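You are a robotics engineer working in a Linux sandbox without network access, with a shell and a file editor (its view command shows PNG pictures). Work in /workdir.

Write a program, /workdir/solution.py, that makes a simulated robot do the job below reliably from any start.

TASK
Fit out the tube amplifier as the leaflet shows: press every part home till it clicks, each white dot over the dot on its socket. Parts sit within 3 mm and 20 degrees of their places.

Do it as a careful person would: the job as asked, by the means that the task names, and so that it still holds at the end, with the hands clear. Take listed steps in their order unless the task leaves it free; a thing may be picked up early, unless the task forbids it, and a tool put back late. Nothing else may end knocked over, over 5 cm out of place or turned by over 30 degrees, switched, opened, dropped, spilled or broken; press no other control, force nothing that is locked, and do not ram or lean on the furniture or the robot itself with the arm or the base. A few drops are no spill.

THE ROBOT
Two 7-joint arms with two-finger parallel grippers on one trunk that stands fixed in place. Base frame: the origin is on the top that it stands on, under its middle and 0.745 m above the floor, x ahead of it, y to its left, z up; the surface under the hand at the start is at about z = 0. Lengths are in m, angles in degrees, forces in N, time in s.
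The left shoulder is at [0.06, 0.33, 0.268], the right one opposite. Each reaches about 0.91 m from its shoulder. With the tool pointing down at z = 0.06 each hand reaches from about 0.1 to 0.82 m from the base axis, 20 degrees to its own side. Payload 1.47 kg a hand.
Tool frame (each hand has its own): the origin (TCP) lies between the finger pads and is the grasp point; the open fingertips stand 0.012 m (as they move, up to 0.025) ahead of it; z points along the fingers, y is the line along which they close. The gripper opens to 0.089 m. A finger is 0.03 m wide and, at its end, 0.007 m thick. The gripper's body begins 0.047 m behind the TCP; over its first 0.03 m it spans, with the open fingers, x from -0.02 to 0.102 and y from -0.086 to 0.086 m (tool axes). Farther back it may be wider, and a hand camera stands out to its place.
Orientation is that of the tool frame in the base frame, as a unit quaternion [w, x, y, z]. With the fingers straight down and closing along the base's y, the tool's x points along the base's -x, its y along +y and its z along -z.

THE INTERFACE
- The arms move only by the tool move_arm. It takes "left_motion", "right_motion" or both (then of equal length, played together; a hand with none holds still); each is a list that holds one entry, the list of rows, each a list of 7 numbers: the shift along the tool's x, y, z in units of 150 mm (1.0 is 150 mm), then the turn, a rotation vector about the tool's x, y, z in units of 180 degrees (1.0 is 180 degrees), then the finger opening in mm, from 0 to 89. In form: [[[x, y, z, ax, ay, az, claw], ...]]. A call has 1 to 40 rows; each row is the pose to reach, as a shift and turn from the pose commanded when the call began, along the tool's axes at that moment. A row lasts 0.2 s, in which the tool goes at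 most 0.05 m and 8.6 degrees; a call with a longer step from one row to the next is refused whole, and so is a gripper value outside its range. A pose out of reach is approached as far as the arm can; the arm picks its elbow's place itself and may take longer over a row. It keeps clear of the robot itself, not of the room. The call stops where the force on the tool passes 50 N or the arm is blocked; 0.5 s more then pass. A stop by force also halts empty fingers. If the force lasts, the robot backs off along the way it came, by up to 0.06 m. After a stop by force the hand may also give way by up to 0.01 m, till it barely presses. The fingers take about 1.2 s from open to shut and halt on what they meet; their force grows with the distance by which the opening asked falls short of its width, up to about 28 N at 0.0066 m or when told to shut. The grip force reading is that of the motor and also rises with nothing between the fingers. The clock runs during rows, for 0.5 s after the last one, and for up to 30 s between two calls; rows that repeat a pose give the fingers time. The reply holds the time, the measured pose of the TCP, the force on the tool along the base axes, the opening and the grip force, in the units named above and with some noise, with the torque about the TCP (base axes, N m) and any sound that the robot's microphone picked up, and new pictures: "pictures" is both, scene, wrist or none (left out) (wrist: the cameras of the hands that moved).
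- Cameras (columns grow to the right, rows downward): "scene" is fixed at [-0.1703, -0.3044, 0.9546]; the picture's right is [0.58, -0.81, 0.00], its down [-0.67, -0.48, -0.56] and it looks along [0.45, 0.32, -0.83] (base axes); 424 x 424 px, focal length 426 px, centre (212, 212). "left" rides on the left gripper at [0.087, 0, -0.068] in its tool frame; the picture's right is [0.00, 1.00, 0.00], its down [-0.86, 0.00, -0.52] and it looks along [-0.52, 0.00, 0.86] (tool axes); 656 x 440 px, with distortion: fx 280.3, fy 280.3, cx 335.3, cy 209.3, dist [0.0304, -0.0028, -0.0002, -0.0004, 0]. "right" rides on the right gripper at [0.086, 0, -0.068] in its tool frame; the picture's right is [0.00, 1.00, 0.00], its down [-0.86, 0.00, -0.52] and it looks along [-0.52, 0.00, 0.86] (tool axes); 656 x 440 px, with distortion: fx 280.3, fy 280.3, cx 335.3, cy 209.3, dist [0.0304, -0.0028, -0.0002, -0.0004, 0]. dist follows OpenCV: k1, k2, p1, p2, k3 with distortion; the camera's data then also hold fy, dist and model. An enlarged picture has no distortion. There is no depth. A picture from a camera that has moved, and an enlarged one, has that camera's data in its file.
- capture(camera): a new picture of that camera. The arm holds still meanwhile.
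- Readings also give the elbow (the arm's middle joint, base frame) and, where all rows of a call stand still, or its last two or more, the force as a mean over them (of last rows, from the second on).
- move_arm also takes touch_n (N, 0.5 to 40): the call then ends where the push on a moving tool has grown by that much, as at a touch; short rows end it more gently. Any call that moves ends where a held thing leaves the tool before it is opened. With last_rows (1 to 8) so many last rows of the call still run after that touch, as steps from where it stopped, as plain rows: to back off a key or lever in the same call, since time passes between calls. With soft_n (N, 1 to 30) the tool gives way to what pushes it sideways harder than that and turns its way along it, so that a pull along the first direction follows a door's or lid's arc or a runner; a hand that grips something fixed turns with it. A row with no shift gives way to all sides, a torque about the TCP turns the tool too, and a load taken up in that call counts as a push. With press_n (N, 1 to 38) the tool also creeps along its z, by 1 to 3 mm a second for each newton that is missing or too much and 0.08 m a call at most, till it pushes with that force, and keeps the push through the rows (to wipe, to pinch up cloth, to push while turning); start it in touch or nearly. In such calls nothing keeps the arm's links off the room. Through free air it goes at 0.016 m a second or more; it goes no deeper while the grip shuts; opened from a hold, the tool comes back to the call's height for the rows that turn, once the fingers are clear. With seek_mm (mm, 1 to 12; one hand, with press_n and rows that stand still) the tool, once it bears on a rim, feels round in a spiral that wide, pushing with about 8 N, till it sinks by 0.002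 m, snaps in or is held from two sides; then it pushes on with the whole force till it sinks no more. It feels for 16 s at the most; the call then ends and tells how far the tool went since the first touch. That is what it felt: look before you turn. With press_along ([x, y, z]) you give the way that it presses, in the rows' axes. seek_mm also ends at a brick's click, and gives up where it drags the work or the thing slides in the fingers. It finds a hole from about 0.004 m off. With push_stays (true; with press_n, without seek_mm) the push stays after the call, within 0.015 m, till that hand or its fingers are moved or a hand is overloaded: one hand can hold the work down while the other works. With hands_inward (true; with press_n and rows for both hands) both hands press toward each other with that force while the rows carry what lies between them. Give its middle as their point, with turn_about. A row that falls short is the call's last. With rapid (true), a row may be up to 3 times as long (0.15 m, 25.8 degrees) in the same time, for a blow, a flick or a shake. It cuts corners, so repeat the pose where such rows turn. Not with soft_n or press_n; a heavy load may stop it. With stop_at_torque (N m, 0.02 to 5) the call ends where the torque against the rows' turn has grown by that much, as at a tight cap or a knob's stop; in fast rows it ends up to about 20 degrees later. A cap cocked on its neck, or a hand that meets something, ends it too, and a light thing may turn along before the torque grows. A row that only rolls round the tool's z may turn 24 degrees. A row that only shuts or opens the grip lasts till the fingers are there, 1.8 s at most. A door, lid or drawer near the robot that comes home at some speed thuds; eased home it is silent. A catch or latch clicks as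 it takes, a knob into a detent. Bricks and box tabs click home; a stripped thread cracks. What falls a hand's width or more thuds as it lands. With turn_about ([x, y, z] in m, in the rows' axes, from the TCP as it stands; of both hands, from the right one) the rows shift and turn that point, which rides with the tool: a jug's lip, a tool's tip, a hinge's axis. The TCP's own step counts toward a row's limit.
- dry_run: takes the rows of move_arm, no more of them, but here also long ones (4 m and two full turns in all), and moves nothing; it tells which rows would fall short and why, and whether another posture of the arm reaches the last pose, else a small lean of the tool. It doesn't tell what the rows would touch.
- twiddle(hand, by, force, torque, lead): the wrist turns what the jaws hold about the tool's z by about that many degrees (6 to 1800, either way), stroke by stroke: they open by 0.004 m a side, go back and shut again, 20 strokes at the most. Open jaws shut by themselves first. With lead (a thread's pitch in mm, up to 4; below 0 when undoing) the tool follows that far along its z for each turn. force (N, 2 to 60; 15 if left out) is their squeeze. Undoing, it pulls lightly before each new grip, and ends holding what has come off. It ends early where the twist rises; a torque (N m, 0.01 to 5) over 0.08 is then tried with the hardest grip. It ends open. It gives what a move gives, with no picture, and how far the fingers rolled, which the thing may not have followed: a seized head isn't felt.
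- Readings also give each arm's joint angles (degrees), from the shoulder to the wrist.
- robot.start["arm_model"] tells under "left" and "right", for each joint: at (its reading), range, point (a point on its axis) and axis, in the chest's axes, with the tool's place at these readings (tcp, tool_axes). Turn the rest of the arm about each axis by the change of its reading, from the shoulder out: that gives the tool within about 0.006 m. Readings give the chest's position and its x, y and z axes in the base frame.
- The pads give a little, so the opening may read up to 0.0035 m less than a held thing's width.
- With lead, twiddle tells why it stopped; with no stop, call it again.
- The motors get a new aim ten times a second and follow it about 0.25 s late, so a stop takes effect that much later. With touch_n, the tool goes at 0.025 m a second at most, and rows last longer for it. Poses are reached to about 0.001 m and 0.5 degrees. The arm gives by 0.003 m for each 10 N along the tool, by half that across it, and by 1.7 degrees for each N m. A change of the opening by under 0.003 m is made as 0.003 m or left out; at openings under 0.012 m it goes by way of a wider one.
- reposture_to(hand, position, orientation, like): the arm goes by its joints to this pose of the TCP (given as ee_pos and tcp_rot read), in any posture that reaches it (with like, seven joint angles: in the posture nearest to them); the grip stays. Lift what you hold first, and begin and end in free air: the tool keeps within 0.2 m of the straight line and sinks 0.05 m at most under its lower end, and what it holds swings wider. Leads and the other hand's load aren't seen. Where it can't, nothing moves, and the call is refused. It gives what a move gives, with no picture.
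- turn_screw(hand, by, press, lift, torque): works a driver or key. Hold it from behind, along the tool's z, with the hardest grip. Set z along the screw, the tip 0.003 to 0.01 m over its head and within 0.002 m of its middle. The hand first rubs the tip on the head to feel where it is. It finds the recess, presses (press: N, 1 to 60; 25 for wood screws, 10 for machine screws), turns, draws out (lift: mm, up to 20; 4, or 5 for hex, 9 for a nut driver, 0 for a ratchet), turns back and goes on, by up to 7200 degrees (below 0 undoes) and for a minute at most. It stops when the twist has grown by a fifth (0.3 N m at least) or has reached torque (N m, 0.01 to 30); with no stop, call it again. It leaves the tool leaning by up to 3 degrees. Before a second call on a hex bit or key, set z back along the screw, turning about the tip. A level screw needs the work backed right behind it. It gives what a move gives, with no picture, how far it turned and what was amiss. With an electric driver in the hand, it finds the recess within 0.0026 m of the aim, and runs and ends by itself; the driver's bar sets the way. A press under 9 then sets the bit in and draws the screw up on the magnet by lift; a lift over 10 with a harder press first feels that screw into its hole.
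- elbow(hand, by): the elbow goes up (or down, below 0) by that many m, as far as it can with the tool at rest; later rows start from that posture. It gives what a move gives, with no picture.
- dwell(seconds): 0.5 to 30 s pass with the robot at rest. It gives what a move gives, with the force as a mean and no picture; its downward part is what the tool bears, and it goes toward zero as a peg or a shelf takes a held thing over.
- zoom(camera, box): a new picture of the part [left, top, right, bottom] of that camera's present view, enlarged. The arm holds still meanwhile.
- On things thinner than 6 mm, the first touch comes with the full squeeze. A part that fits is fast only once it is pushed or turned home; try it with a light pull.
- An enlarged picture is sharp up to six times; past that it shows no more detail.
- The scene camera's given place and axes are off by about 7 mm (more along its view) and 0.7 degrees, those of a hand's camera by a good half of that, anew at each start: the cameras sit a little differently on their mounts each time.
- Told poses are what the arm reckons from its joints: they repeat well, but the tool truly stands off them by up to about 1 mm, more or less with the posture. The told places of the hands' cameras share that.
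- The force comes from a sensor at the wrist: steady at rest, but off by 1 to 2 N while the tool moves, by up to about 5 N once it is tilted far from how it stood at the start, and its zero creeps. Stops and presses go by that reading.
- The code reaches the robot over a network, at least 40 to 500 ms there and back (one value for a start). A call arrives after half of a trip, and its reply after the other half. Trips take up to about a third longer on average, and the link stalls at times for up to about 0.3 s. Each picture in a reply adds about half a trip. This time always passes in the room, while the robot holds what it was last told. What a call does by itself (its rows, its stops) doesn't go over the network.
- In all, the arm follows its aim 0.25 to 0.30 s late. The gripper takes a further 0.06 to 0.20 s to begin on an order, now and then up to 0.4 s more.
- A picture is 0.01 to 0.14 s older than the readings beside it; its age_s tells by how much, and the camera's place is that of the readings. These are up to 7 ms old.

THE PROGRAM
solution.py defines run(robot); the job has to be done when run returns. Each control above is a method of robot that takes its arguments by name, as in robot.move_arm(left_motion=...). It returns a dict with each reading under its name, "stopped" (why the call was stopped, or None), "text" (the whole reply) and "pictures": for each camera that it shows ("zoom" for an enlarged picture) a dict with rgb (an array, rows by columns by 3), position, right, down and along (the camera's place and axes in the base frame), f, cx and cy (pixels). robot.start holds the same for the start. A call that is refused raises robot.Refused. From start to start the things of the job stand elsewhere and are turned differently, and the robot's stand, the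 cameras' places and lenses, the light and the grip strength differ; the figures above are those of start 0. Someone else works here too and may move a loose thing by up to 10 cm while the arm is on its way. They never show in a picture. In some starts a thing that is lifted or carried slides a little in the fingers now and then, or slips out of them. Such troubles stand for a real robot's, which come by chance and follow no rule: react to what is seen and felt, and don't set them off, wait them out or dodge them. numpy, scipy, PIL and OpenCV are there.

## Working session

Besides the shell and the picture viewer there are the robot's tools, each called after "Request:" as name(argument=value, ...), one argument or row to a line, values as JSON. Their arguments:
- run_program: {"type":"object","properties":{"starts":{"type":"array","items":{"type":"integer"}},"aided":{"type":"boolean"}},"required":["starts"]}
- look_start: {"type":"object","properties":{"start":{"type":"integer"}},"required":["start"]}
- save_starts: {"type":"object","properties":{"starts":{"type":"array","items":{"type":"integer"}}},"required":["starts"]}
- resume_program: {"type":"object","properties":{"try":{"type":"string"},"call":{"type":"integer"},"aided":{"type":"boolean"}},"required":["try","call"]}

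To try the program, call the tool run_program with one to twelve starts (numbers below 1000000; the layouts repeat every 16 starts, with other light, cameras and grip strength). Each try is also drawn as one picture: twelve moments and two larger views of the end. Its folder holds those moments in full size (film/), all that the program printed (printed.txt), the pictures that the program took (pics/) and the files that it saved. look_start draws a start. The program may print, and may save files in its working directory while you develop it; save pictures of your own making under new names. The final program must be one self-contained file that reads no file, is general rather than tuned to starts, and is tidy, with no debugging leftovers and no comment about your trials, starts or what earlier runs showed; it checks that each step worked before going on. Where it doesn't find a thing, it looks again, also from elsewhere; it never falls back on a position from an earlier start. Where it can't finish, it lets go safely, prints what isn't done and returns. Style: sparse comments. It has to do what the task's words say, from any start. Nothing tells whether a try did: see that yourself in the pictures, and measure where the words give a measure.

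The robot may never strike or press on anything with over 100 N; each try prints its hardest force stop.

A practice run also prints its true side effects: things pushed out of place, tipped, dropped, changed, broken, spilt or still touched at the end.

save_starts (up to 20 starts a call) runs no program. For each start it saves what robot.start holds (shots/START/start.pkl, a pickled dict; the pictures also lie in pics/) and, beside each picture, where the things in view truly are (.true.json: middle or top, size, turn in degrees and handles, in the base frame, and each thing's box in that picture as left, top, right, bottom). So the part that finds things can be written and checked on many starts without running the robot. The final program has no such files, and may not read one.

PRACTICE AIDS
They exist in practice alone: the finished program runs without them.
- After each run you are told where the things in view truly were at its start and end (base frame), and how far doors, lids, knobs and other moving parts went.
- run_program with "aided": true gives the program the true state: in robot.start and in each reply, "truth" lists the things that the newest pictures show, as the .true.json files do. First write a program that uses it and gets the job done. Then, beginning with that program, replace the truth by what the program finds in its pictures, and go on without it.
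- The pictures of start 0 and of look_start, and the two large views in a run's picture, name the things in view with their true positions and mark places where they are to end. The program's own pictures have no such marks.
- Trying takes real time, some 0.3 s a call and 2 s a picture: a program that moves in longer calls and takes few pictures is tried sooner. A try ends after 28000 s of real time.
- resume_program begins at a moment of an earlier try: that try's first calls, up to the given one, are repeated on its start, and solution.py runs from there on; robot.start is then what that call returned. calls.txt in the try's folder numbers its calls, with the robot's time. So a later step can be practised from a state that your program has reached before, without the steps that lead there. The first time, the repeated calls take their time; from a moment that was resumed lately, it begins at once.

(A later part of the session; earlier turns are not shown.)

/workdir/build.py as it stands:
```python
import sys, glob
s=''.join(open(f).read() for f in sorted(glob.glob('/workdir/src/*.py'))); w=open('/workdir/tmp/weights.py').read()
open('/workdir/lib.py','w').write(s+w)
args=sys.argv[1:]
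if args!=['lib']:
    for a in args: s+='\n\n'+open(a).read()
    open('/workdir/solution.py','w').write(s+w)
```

```bash
cd /workdir; cat src/g_job.py
```

```text
# ---------------------------------------------------------------- the job

class Job:
    def __init__(self, robot):
        self.robot, self.ear = robot, Ear()
        self.hands = [Hand(robot, name, self.ear) for name in ("left", "right")]
        self.bench = Bench(self.hands)
        self.random = np.random.default_rng(0)
        self.misses, self.bumps, self.snags, self.sweeps = [], [], 0, 0
        self.stale, self.wary = True, False

    def other(self, hand):
        return self.hands[hand.side > 0]

    def holder(self):
        return next((hand for hand in self.hands if hand.held), None)

    def obstacles(self, hand, without=None):
        other = self.other(hand)
        carried = [Thing(other.held.shapes, other.tool @ other.held.pose)] if other.held else []
        return [t for t in self.bench.things() if t is not without] + [gripper_at(other.tool, other.width)] + carried

    # ---- getting about

    def travel(self, hand, goal, opening=None):
        """Up, across and down to the goal, by the lowest way that is clear."""
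        chain, clutter = hand.chain, Clutter(self.obstacles(hand))
        points, final = body(max(hand.width, opening or 0), hand.held), chain.solve(goal)
        hand.balked.append(goal)
        detours = None, (0.32, 0, 0.5), (0.42, 0, 0.5), (0.3, 0.4, 1), (0.3, 0.4, 0)
        for detour, height in itertools.product(detours, (0.18, 0.23, 0.29)):
            up, over = (pose.shifted(Z * max(0, height - pose.apply(points)[:, 2].min())) for pose in (hand.aim, goal))
            postures = [chain.follow(q, [pose]) for q, pose in ((hand.q, up), (final, over))]
            if chain.strain(postures[1]) == np.inf or postures[0] is None:
                continue
            stops = [over]
            if detour:
                x, homeward, share = detour
                halfway = postures[0] + share * (postures[1] - postures[0])
                y = (1 - homeward) * (up.p + over.p)[1] / 2 + homeward * hand.base[1]
                stops.insert(0, Pose(np.array([x, y, max(up.p[2], over.p[2])]), chain.forward(halfway)[0].R))
                postures.insert(1, chain.converge(halfway, stops[0]))
                if chain.strain(postures[1]) == np.inf:
                    continue
            way = [chain.forward(q)[0] for a, b in zip(postures, postures[1:]) for q in np.linspace(a, b, 20)]
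            room = clutter.clearance(points, [up, over], 0.03)
            if (clutter.clearance(points, way, 0.03) < room - 0.3 * abs(room) - 0.001
                    or clutter.clearance(body(opening or hand.width, hand.held), between(over, goal, 0.015)) < 0):
                continue
            if up.gap(hand.aim)[0] > 0.003:
                hand.go(up)
            if all(hand.swing_to(stop, posture) for stop, posture in zip(stops, postures[1:])):
                if opening not in (None, hand.asked):
                    hand.jaws(opening)
                if over.gap(goal)[0] > 0:
                    hand.go(goal)
                hand.balked.pop()
                return
        raise Blocked(f"the {hand.name} hand has no clear way to its goal")

    def park(self, hand, work=None):
        """Put the hand aside. Its shoulder bulges to one side, which is turned away from work close to it."""
        way, out = 40, 0.37
        if work is not None and np.linalg.norm((work - hand.base)[:2]) < 0.24:
            toward = heading(work - hand.base) * hand.side
            way, out = min(toward + 38, 40) if toward > -50 else toward + 182, 0.43
        spot = hand.base + out * level(way * hand.side) + Z * 0.34
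        if np.linalg.norm(hand.tool.p - spot) > 0.02:
            if np.linalg.norm((self.other(hand).tool.p - hand.base)[:2]) < 0.26 and hand.tool.p[2] > 0.3:
                self.park(self.other(hand))
            yaws = way * hand.side + np.arange(-135, 136, 45)
            self.travel(hand, min((Pose(spot, pointing_down(yaw)) for yaw in yaws), key=hand.effort))

    def back_off(self):
        for hand in self.hands:
            if hand.tool.p[2] < 0.17:
                hand.feel(hand.aim.advanced(-0.03), 15, 0.005)

    # ---- looking

    def sweep(self):
        """Pictures of the whole table, from other places each time."""
        views, height = [], (0.35, 0.31, 0.39)[self.sweeps % 3]
        scatter = 0.035 if self.sweeps else 0.0
        self.sweeps += 1
        for hand in sorted(self.hands, key=lambda hand: hand.tool.p[1] * hand.side):
            self.park(self.other(hand))
            for x, y, side in ((0.30, 0.64, 60), (0.50, 0.58, 20), (0.50, 0.36, 0), (0.44, 0.14, 0), (0.36, -0.04, -45),
                               (0.25, 0.0, -90), (0.25, 0.18, -80), (0.28, 0.38, -30), (0.22, 0.54, 60)):
                eye = np.array([x, y * hand.side, height]) + self.random.uniform(-scatter, scatter, 3) * [1, 1, 0]
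                with contextlib.suppress(Blocked):
                    self.travel(hand, hand.camera_at(eye, eye - Z, side * hand.side), None if hand.held else OPEN)
                    views.append(hand.capture())
        return views

    def survey(self):
        """Find everything on the table, and true up the cameras on it. Looks a second time if a part is missing."""
        bench, views = self.bench, []
        wanted = (Counter(seat.kind for seat in bench.seats if not seat.filled)
                  - Counter(hand.held.kind for hand in self.hands if hand.held))
        for keenly in ((), wanted):
            views += self.sweep()
            bench.fixtures = find_fixtures(views)
            self.true_up(bench.fixtures, views, (16, 10, 6, 4))
            bench.loose = bench.parts_in(views, bench.loose, keenly)
            self.true_up(bench.fixtures + bench.loose, views, (5, 3, 3))
            for part in bench.loose:
                bench.rest(part)
            if not wanted - Counter(part.kind for part in bench.loose):
                break
        self.stale, self.wary = False, False

    def true_up(self, things, views, reaches):
        trims = fit(things, views, reaches, self.bench.screens, slack=(0.006, 0.012))
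        for hand in self.hands:
            hand.trim = hand.trim @ trims.get(hand.name, Pose())

    def look(self, hand, part, earlier):
        """A picture of the part from a free side that adds to the earlier ones. It shows an end if those are much alike."""
        clutter, target, axis, options = Clutter(self.obstacles(hand, part)), part.middle, part.pose.axis, []
        for way, side, aside in itertools.product(range(0, 360, 30), (0, 45, -45, 90, -90), (0.09, 0.14, 0.18)):
            eye = target * [1, 1, 0] + aside * level(way) + Z * max(0.255, target[2] + 0.21)
            endwise = max(0, 0.5 - abs(axis @ unit(eye - target)))
            cost = abs(side) / 150 + 7 * (aside - 0.09) + endwise * (1 if part.kind.pins else 4 + 2 * len(earlier))
            for view in earlier:
                apart = abs(wrap(way - heading(view.pose.p - target)))
                around = angle(*(cross(axis, place - target) for place in (eye, view.pose.p)))
                cost += (max(0, 130 - apart) / 80 + max(0, 30 - min(around, 180 - around)) / 15) / len(earlier) ** 2
                cost += np.inf if apart < 60 / len(earlier) else 0
            options.append((cost, (eye, hand.camera_at(eye, target, way + side))))

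        def surcharge(option):
            eye, pose = option
            sights = np.linspace([target, *part.ends], eye, 30)[2:15]
            hidden = np.mean(clutter.distances(sights.reshape(-1, 3), 0.005).reshape(-1, 3).min(0) < 0.002)
            cost = 2 * hidden + tightness(clutter.clearance(body(OPEN), [pose], 0.04) - 0.015, 0.025)
            return cost + hand.effort(pose, pose.shifted(Z * 0.04)) if cost < np.inf else cost

        choice = cheapest(options, surcharge)[1]
        if not choice:
            raise Setback(f"the {hand.name} hand cannot look at the {part.kind.name}")
        self.travel(hand, choice[1], OPEN)
        return hand.capture()

    def recheck(self, fixtures, views):
        """Follow small shifts of the fixtures. A big one calls for a survey, unless there has just been one."""
        for thing in fixtures:
            seen = replace(thing)
            fit([seen], views, (9, 5, 3, 3))
            if seen.support > 0.5:
                thing.pose = seen.pose
            elif seen.support < 0.35 and seen.seen > 150 and self.wary:
                raise Moved("the chassis or a board is not where it was")

    # ---- taking up and laying down

    def seat_stretch(self, hand, seat):
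        return hand.stretch(self.bench.home(seat).apply(Z * seat.kind.reach))

    def serving(self, hand, kind):
        return min([self.seat_stretch(hand, seat) for seat in self.bench.vacant(kind)], default=0)

    def choose_grip(self, hand, part, limit=20):
        """The best grip for that hand and its cost, given which hand would then press the part home."""
        serving = {CROWN: self.serving(hand, part.kind), WAIST: self.serving(self.other(hand), part.kind)}
        serving[SHIFT], efforts = min(serving.values()), {}

        def reach(grip):
            tool = part.pose @ grip.tool
            key = tuple(np.round(np.r_[tool.p / 0.02, 7 * tool.R.ravel()]))
            if key not in efforts:
                efforts[key] = hand.effort(tool.advanced(-0.06), tool, tool.shifted(Z * 0.2))
            return efforts[key] + serving[grip.use] + 3 * tool.kinship([miss for _, miss in self.misses], 0.008, 12)

        caution = 1 + min(2, sum(np.linalg.norm(bump - part.middle) < 0.04 for bump in self.bumps))
        return best_grip(part, [thing for thing in self.bench.things() if thing is not part], reach, caution, limit)

    def fetch(self, kind, among):
        """Take up the handiest part of that kind, with the hand that suits both the part and its seat."""
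        bench, best, choice, self.snags = self.bench, 25, None, 0
        pairs = [(hand, part) for hand in self.hands for part in among if part.kind is kind]
        for hand, part in sorted(pairs, key=lambda pair: pair[0].stretch(pair[1].middle)):
            cost = sum((1 + (who is hand) / 2) * (np.linalg.norm(tool.p - part.middle) < 0.07) for who, tool in self.misses)
            cost -= 3 * bench.on_chassis(part)
            cost += min(self.choose_grip(hand, part, best - cost)[0], 14 + hand.stretch(part.middle))
            if cost < best:
                best, choice = cost, (hand, part)
        if not choice:
            raise Moved(f"no loose {kind.name} is in sight")
        hand, part = choice
        self.misses.append((hand, Pose(part.middle)))
        self.park(self.other(hand), part.middle)
        views = [self.look(hand, part, [])]
        while len(views) < 2 or (len(views) < 4 and sense(part, views) < 0.35):
            views.append(self.look(hand, part, views))
            self.recheck(bench.fixtures[:3], views)
            bench.update(views, part.middle)
            there = {p: np.linalg.norm(p.middle - part.middle) for p in bench.loose if p.kind is kind}
            if min(there.values(), default=1) > 0.04:
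                raise Setback(f"the {kind.name} is not where it was")
            part = min(there, key=there.get)
        self.take(hand, part, views)
        self.misses = [miss for miss in self.misses if np.linalg.norm(miss[1].p - part.middle) > 0.07]

    def take(self, hand, part, views):
        cost, grip = self.choose_grip(hand, part)
        if cost > 9 and self.coax(hand, part, cost):
            return
        if not grip:
            for other in sorted(self.bench.loose, key=lambda other: other.distance(part.middle)):
                if other.kind.label > part.kind.label and other.distance(part.middle) < 0.08:
                    return self.fetch(other.kind, [other])
            raise Setback(f"there is no room to grip the {part.kind.name}")
        self.misses.append((hand, part.pose @ grip.tool))
        self.travel(hand, (part.pose @ grip.tool).advanced(-0.055), grip.opening)
        last, seen = hand.capture(), replace(part)
        fit([seen], [last], (8, 4), self.bench.screens)
        if seen.support < 0.5 or np.linalg.norm(last.project(seen.middle) - last.project(part.middle)) > 7:
            raise Setback(f"the {part.kind.name} has moved")
        seen = replace(part)
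        fit([seen], views + [last], (4, 3), self.bench.screens)
        part.pose = seen.pose if part.tilt > 45 else part.pose.shifted(seen.middle - part.middle)
        self.bench.rest(part)
        goal = part.pose @ grip.tool
        if not hand.feel(goal.advanced(-0.008), 5, 0.005) and hand.feel(goal, 4):
            hand.move(hand.aim.advanced(-0.001))
        if hand.tool.gap(goal)[0] > 0.0045:
            self.bumps.append(part.middle)
            raise Setback(f"the fingers met something beside the {part.kind.name}")
        self.shut(hand, grip, part)
        self.bench.loose.remove(part)
        hand.feel(hand.aim.shifted(Z * 0.022), 15, 0.005)

    def coax(self, hand, part, limit):
        """Move a part that is hemmed in to where a grip costs less than limit; tells whether it found a way to try."""
        bench, lie, options = self.bench, part.pose, []
        clutter, points = Clutter(self.obstacles(hand, part)), lie.apply(part.kind.surface)
        upper = points[points[:, 2] > points[:, 2].min() + 0.003]
        room = min(0, clutter.distances(upper, 0.01).min()) - 0.002
        for line, quarter in itertools.product((lie.axis, bench.chassis.pose.R[:, 0]), range(4)):
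            way = level(heading(line) + 90 * quarter)
            for far in (0.008, 0.016, 0.028, 0.045, 0.065, 0.09, 0.12, 0.15):
                if (clutter.clearance(upper, between(Pose(), Pose(far * way), 0.01)) < room
                        or bench.gap_under(replace(part, pose=lie.shifted(far * way))) > 0.004):
                    break
                options += [(cost + 20 * far, (tuple(far * way), *stroke)) for cost, *stroke in strokes(part, way, far)]

        @functools.cache
        def afterwards(shift):
            part.pose = lie.shifted(shift)
            return min(self.choose_grip(taker, part, limit)[0] for taker in self.hands)

        def surcharge(option):
            shift, start, step, _ = option
            cost, path = afterwards(shift), between(start.shifted(step), start, 0.015) + [start.shifted(step)]
            if cost < limit:
                cost += tightness(clutter.clearance(body(0), path + [path[-1].advanced(-0.03), start.advanced(-0.03)]))
            return cost + hand.effort(start.advanced(-0.06), start, path[-1]) if cost < limit else cost

        choice, part.pose = cheapest(options, surcharge, limit)[1], lie
        if choice:
            _, start, step, following = choice
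            self.travel(hand, start.advanced(-0.045), 0)
            if not hand.feel(start.advanced(-0.012), 4, 0.005):
                hand.feel(start, 3, 0.0015)
            hand.feel(hand.aim.shifted(step), 10, 0.004)
            part.pose = lie.shifted(following * (hand.tool.p - start.p) * [1, 1, 0])
< truncated lines 270-370 >
...pening)
        self.confirm(giver, [hand.capture().within(giver.tool) for hand in self.hands])
        try:
            if not taker.move(goal.advanced(-0.04)) or taker.feel(goal, 6, 0.005):
                raise Setback(f"the {taker.name} hand touched the {held.kind.name} too soon")
            self.shut(taker, grip, replace(held, pose=pose))
        except Setback:
            taker.move(goal.advanced(-0.07))
            raise
        giver.let_go(0.02, 0.07 * (place.R[:, 0] if use == CROWN else place.axis))
        if use == CROWN:
            self.inspect(taker, place)

    def confirm(self, hand, views):
        """Check that a part still sits in the fingers as it was taken."""
        seen = refind(hand.held, views)
        if seen.support > 0.35 and np.linalg.norm(seen.ends - hand.held.ends, axis=1).max() > 0.005:
            hand.held = seen
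            raise Setback(f"the {seen.kind.name} sits askew in the fingers")

    def inspect(self, hand, place=None):
        """Roll the part before the other camera, to learn just how it sits in the fingers and where its dot is."""
        viewer, held = self.other(hand), hand.held
        watching = Pose(np.array([0.085, 0, 0.022]), frame(-X, -Z))
        if place is None:
            plain = Pose(Z * (held.kind.reach + 0.02), DOWN)
            options = [(cost + self.random.uniform(0, self.snags), (place, place.rolled(roll) @ plain))
                       for cost, place in self.meeting_places(viewer) for roll in range(0, 360, 90)]
            choice = cheapest(options, lambda option: hand.effort(option[1]) + viewer.effort(option[0] @ watching))[1]
            if not choice:
                raise Setback(f"the {held.kind.name} cannot be shown to the other hand")
            place = choice[0]
            self.park(viewer)
            self.travel(hand, choice[1])
        self.travel(viewer, place @ watching, OPEN)
        wrist, views = np.degrees(hand.q[6]), []
        rolls = np.linspace(-145, 145, 6) if held.kind.dot else np.clip(wrist, -70, 70) + np.array([-80, 0, 80])
        for roll in rolls[::1 if wrist < 0 else -1] + self.random.uniform(-15, 15):
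            hand.roll_to(roll)
            views.append(viewer.capture().within(hand.tool))
        self.measure(hand, views)

    def measure(self, hand, views):
        held = refind(hand.held, views)
        if held.support < 0.3:
            raise Setback(f"the {held.kind.name} does not show clearly in the fingers")
        hand.held = held
        if held.kind.dot:
            bearing, clarity = find_dot(held, views)
            if clarity < 15:
                raise Setback(f"the dot of the {held.kind.name} does not show")
            held.pose, held.keyed = held.pose.rolled(bearing), True
        hand.sure = True

    # ---- pressing home

    def best_seat(self, hand, held, width):
        """The cost, seat and turn at which the hand can best press home a part that it holds like that."""
        bench, clutter = self.bench, Clutter(self.bench.things())
        if angle(held.pose.axis, -Z) > 12:
            return np.inf, None

        def surcharge(option):
            goal = bench.home(option[0]).rolled(option[1]) @ held.pose.inverse()
            way = [goal.shifted(Z * up) for up in (0.001, 0.012, 0.026, 0.044, 0.07)]
            cost = tightness(clutter.clearance(body(width + 0.008), way), 0.006)
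            return cost + hand.effort(goal, way[-1], goal.shifted(-Z * 0.015)) if cost < np.inf else cost

        yaws = {yaw: abs(yaw) / 8 for yaw in (0, 4, -4, 8, -8)} if held.kind.dot else dict.fromkeys(range(0, 360, 10), 0)
        seats = {seat: seat.tries + 2 - self.seat_stretch(self.other(hand), seat) / 4 for seat in bench.vacant(held.kind)
                 if all(part.distance(bench.home(seat).apply(Z * 0.02)) > held.kind.radius for part in bench.loose)}
        return cheapest([(seats[seat] + yaws[yaw], (seat, yaw)) for seat in seats for yaw in yaws], surcharge)

    def insert(self, hand):
        kind, bench, ear = hand.held.kind, self.bench, self.ear
        choice = self.best_seat(hand, hand.held, hand.width)[1]
        if not choice:
            if self.wary and any(map(bench.on_chassis, bench.loose)):
                raise Moved("something seems to lie on the chassis")
            self.snags += 2 if self.serving(hand, kind) < 6 else 6
            return self.pass_over(hand) if kind.waists else self.set_down(hand)
        (seat, yaw), clicks = choice, ear.clicks
        from_home = Pose().rolled(yaw) @ hand.held.pose.inverse()
        self.park(self.other(hand), bench.home(seat).p)
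        self.take_aim(hand, bench.home(seat) @ from_home)
        goal = bench.home(seat) @ from_home
        self.travel(hand, goal.shifted(Z * (kind.hover - kind.home)))
        seat.tries, hand.sure = seat.tries + 1, False
        self.push(hand, seat, goal)
        clicked = ear.clicks > clicks
        if not clicked and kind is not SHIELD and not self.caught(hand):
            raise Setback(f"the {kind.name} is not in its socket")
        seat.hand, seat.grip = hand, replace(hand.grip, tool=bench.home(seat).inverse() @ hand.tool)
        seat.filled, seat.pressed, seat.clicked = True, clicked, clicked
        hand.let_go(0.008, Z * (kind.length - kind.reach + 0.025))

    def take_aim(self, hand, goal):
        """Find the chassis anew from over the goal, with the camera on opposite sides so that its error cancels."""
        high, views = goal.shifted(Z * (0.18 - goal.apply(body(hand.width, hand.held))[:, 2].min())), []
        about = cheapest([(9 - abs(roll) / 20, high.rolled(roll)) for roll in (180, 150, -150, 120, -120)], hand.effort)[1]
        if about:
            with contextlib.suppress(Blocked):
                self.travel(hand, about)
                views.append(hand.capture())
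        self.travel(hand, high)
        views.append(hand.capture())
        self.recheck([self.bench.chassis], views)

    def push(self, hand, seat, goal):
        """Feel about for the mouth of the socket, and press the part in."""
        kind, ear, clicks, free = seat.kind, self.ear, self.ear.clicks, hand.force
        lattice = [kind.play * 3 ** 0.5 * (i * level(0) + j * level(60)) for i in range(-3, 4) for j in range(-3, 4)]
        offsets = sorted((goal.R @ way * [1, 1, 0] for way in lattice if np.linalg.norm(way) < 0.003), key=np.linalg.norm)
        rim = kind.rim - kind.home
        clear, deep, first = rim + (0.008 if kind.waists else 0.003), rim / 2, True
        if hand.feel(goal.shifted(Z * clear), 5, 0.004):
            hand.move(hand.aim.shifted(Z * 0.006))
            raise Setback(f"the {kind.name} meets something over its socket")
        while offsets:
            offset = offsets.pop(0)
            aim = goal.shifted(offset)
            hand.move(aim.shifted(Z * clear))
            aside = (hand.force - free) * [1, 1, 0]
            if np.linalg.norm(aside) > 1.2:
                offsets = [other for other in offsets if (other - offset) @ unit(aside) > 0.0003]
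                continue
            entered = self.sink(hand, seat, aim, deep)
            over = hand.tool.p[2] - goal.p[2]
            if first and not entered and over < rim - 0.001:
                hand.ease()
                entered = self.caught(hand) and self.sink(hand, seat, aim, rim)
            if ear.pops and ear.clicks == clicks:
                back = aim if entered else goal
                hand.move(back.shifted(Z * over))
                hand.move(hand.aim)
                if ear.pops:
                    hand.feel(back.shifted(Z * (kind.hover - kind.home)), 8, 0.004)
                    raise Setback(f"a part has come loose at the {kind.name}")
            if entered:
                return hand.ease()
            clear, deep, first = max(rim + 0.003 if first else clear, over + 0.002), max(deep, over - 0.0035), False
            hand.move(aim.shifted(Z * clear))
        raise Setback(f"the {kind.name} does not go into its socket")

    def sink(self, hand, seat, goal, deep):
        """Bear down on the socket, firmly once the part gives way or is less than deep over its goal; tells which."""
        kind, clicks, entered, touched = seat.kind, self.ear.clicks, False, None
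        for push in hand.bear(goal.shifted(-Z * 0.005)):
            off, clicked = hand.tool.p - goal.p, self.ear.clicks > clicks
            if push > 2.5 and touched is None:
                touched, deep = off[2], max(deep, off[2] - (0.003 if kind.probe < 5 else 0.0015))
            entered |= clicked or off[2] < deep
            if not clicked and np.linalg.norm(off[:2]) > 0.004:
                hand.ease()
                hand.feel(hand.aim.shifted(Z * (kind.hover - kind.home)), 8, 0.004)
                raise Setback(f"the {kind.name} slides off its socket")
            if push > (3 if clicked else kind.firm if entered else kind.probe + min(seat.tries - 1, 6)):
                break
        return entered

    @staticmethod
    def caught(hand):
        """Whether the socket holds the part from both sides."""
        here = hand.aim
        for way in (1, -1):
            met = hand.feel(here.shifted(way * 0.006 * here.R[:, 1]), 3, 0.001)
            hand.move(here)
            if not met:
                return False
        return True

    def thumb(self, seat):
        """Press on the top of a part that stands in its socket, with the shut fingertips, till something is heard."""
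        hand, kind, ear, home = seat.hand, seat.kind, self.ear, self.bench.home(seat)
        top = Pose(home.apply(Z * (kind.length + fingertip(0))), frame(-Z, home.R @ seat.grip.tool.R[:, 0]))
        self.park(self.other(hand), home.p)
        self.travel(hand, top.shifted(Z * 0.022), 0)
        hand.feel(top.shifted(Z * 0.007), 4, 0.004)
        before = ear.clicks, len(ear.pops)
        for push in hand.bear(top.shifted(-Z * 0.005)):
            over, heard = hand.tool.p[2] - top.p[2], before != (ear.clicks, len(ear.pops))
            if push > (3 if heard else 2 * kind.probe if over > 0.7 * (kind.rim - kind.home) else 45):
                break
        hand.ease()
        hand.move(top.shifted(Z * 0.022), stride=0.015)
        if over < -0.005 and not heard:
            seat.filled = False
            raise Moved(f"the {kind.name} no longer stands in its socket")

    def pull_out(self, seat):
        """Take hold again of a part in its socket and pull; tells whether it came out, and is now in the hand."""
        hand, kind, home = seat.hand, seat.kind, self.bench.home(seat)
        tool, clear = home @ seat.grip.tool, Z * (kind.length - kind.reach + 0.025)
        self.park(self.other(hand), home.p)
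        self.travel(hand, tool.shifted(clear), seat.grip.width + 0.008)
        hand.feel(tool, 5, 0.004)
        self.shut(hand, seat.grip, Thing([kind], home))
        seat.filled = any(pull > 18 for pull in hand.bear(tool.shifted(Z * (kind.rim - kind.home + 0.003))))
        hand.ease()
        if seat.filled:
            hand.let_go(0.008, clear)
        else:
            hand.sure = False
            hand.feel(hand.aim.shifted(Z * (kind.hover - kind.rim)), 8, 0.004)
        return not seat.filled

    def press(self, seat):
        """Press home a part that has not clicked yet. One that still does not is taken out, to be put in afresh."""
        ear, clicks = self.ear, self.ear.clicks
        self.thumb(seat)
        seat.clicked, pops = ear.clicks > clicks, len(ear.pops)
        if not seat.clicked and seat.tries < 5 and self.pull_out(seat):
            del ear.pops[pops:]
            raise Setback(f"the {seat.kind.name} did not click")
        seat.pressed = True

    def mend(self):
        """Press again on the parts around the place where one popped loose, till it clicks."""
        bench, pops, count = self.bench, self.ear.pops, len(self.ear.pops)
        uppermost = {seat.at: seat for seat in bench.seats if seat.filled}.values()
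        for seat in sorted(uppermost, key=lambda seat: np.linalg.norm((bench.home(seat).p - pops[-1])[:2]))[:3]:
            if not seat.pressed and self.pull_out(seat):
                return
            self.thumb(seat)
            if len(pops) < count:
                return
        pops.pop()
        print("A part was heard to come loose and has not clicked again.")

    # ---- the whole

    def step(self, kind):
        hand = self.holder()
        if self.stale:
            self.survey()
        elif not hand:
            # Putting on a shield can loosen the tube in it, so no shield is pressed home before all are on.
            if self.ear.pops:
                self.mend()
            elif self.bench.unpressed() and not (kind is SHIELD and self.bench.vacant(kind)):
                self.press(self.bench.unpressed()[0])
            else:
                self.fetch(kind, self.bench.loose)
        elif hand.grip.use == SHIFT or hand.held.kind is not kind or self.snags > 5 or self.ear.pops:
            self.put_aside(hand)
        elif hand.grip.use == WAIST:
            self.pass_over(hand)
        elif hand.sure:
            self.insert(hand)
        elif kind.waists:
            self.inspect(hand)
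        else:
            self.set_down(hand)

    def persist(self, step, finished):
        """Repeat a step till the work is finished, backing off after each setback; tells whether it was."""
        patience, troubled = 80, False
        while not finished() and patience > 0:
            patience -= 6 if self.stale else 1
            try:
                if troubled:
                    self.back_off()
                troubled = False
                step()
            except (Setback, self.robot.Refused, ValueError, cv2.error) as setback:
                print(f"Setback: {setback}")
                self.snags += 1
                self.stale |= isinstance(setback, Moved)
                troubled = True
        return finished()

    def fit_all(self, kind):
        """One step of the leaflet; tells whether it got done."""
        def work_left():
            return 2 * len(self.bench.vacant(kind)) + len(self.bench.unpressed()) + len(self.ear.pops)

        while left := work_left():
            for hand in self.hands:
                hand.balked.clear()
            if not self.persist(lambda: self.step(kind), lambda: work_left() < left):
                return False
        return True

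    def clear_hands(self):
        self.stale, self.snags = False, 0
        self.persist(lambda: self.put_aside(self.holder()), lambda: not self.holder())
        for hand in sorted(self.hands, key=lambda hand: hand.tool.p[2]):
            with contextlib.suppress(Setback):
                self.park(hand)


def run(robot):
    job = Job(robot)
    for kind in KINDS:
        if not job.fit_all(kind):
            break
    job.clear_hands()
    undone = [seat.kind.name for seat in job.bench.seats if not (seat.filled and seat.clicked)]
    print("Not pressed home: " + ", ".join(undone) if undone else "Every part is pressed home.")
```

```bash
cd /workdir; grep -v "^(" tmp/ev38_net7.log | grep -v "pass_over\|inspect"; echo ------; grep -v "^(" tmp/ev38_net8.log | grep -v "pass_over\|inspect"; echo; grep -c inspect tmp/ev38_net7.log tmp/ev38_net8.log; grep "inspect" tmp/ev38_net8.log | grep -v "^("
```

```text
160 138 MISSING power tube 90 False
161 393 MISSING capacitor 0 True
163 717 MISSING shield 90 False
166 269 MISSING power tube 91 True
168 44 rectifier tube as  err 3.7 tilt 87 est 89  sense 0.65 sup 0.95 main
168 308 MISSING power tube 91 True
168 1093 MISSING knob 0 True
172 147 MISSING power tube 91 True
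172 756 shield as  err 2.1 tilt 90 est 88 FLIP sense 0.04 sup 0.88 
172 815 shield as  err 4.2 tilt 90 est 85 FLIP sense 0.08 sup 0.88 
------
160 138 MISSING power tube 90 False
161 393 MISSING capacitor 0 True
168 308 power tube as  err 3.7 tilt 91 est 96  sense 0.64 sup 0.82 main
172 756 shield as  err 2.1 tilt 90 est 88 FLIP sense 0.02 sup 0.87 

tmp/ev38_net7.log:18
tmp/ev38_net8.log:26
162 873 inspect shield nominal [-0.2 -0.4 -0.3  0.1] est [0.3 0.1 2.6 1.1] 0.7 126
164 241 inspect power tube nominal [ 0.3  0.3 -1.2  0.6] est [ 0.  -0.4 -2.8  0.3] 0.74 334
166 292 inspect power tube nominal [ 1.1 -0.1 -0.2  0. ] est [-0.3 -0.  -3.1  0.5] 0.71 285
166 360 inspect power tube nominal [-0.1  0.4  0.6  1.2] est [ 0.3  0.5 -3.5  0.6] 0.76 306
168 128 inspect power tube nominal [-1.6 -0.5 -0.6  0.5] est [-0.1 -0.  -3.2  0.4] 0.74 312
170 69 inspect rectifier tube nominal [ 1.   0.  -2.5  0.4] est [-0.  -0.1 -3.1  0.2] 0.68 381
170 207 inspect power tube nominal [-1.   0.2 -1.8  1.3] est [ 0.3 -0.7 -4.6  0.7] 0.62 299
170 246 inspect power tube nominal [-0.6 -0.2 -6.8  0.7] est [-0.2  0.5 -2.9  1. ] 0.69 345
170 387 inspect power tube nominal [ 1.1 -2.5 -1.7  2.6] est [ 0.3 -0.3 -4.6  0.7] 0.67 339
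170 460 inspect capacitor nominal [ 0.4 -2.2 -1.7  2.1] est [-0.1 -0.7 -3.1  0.8] 0.79 319
170 584 inspect capacitor nominal [ 0.3  3.3 -1.   3.3] est [ 0.   0.7 -3.5  0.7] 0.77 311
172 170 inspect power tube nominal [ 0.  -2.4 -1.6  2.1] est [ 0.1 -0.  -2.6  0. ] 0.74 326
172 308 inspect power tube nominal [-0.   1.5 -0.2  1.4] est [-0.5 -0.1 -3.4  0.8] 0.77 313
172 379 inspect power tube nominal [ 0.7  1.5 -0.1  1.3] est [-0.1  0.2 -2.9  0.1] 0.75 293
172 444 inspect capacitor nominal [ 0.1  3.3 -1.3  3.2] est [-0.   1.  -2.6  1.3] 0.62 248
173 949 inspect shield nominal [-1.  -0.8 -0.1  0.8] est [ 0.4 -0.3  2.7  1.4] 0.87 164
173 1008 inspect shield nominal [-0.2  0.5  1.4  0. ] est [-0.5  0.7  2.6  1.1] 0.84 161
175 782 inspect shield nominal [-0.2 -0.4 -1.6  0.3] est [ 0.3 -0.3  2.6  0.9] 0.94 165
179 295 inspect power tube nominal [ 0.7 -1.5 -1.8  1.2] est [-0.6  0.2 -3.9  1.2] 0.65 300
179 362 inspect power tube nominal [0.8 1.8 1.2 2. ] est [ 0.2  0.2 -2.8  0.6] 0.72 325
179 504 inspect capacitor nominal [ 0.3 -1.8 -1.5  1.6] est [-0.3 -0.6 -3.1  0.6] 0.72 281
```

```bash
cd /workdir; export OMP_NUM_THREADS=1; python3 build.py; wc solution.py; python3 -m py_compile solution.py && echo ok; cp solution.py tmp/final040.py
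```

```text
  2704  12546 184026 solution.py
ok
```

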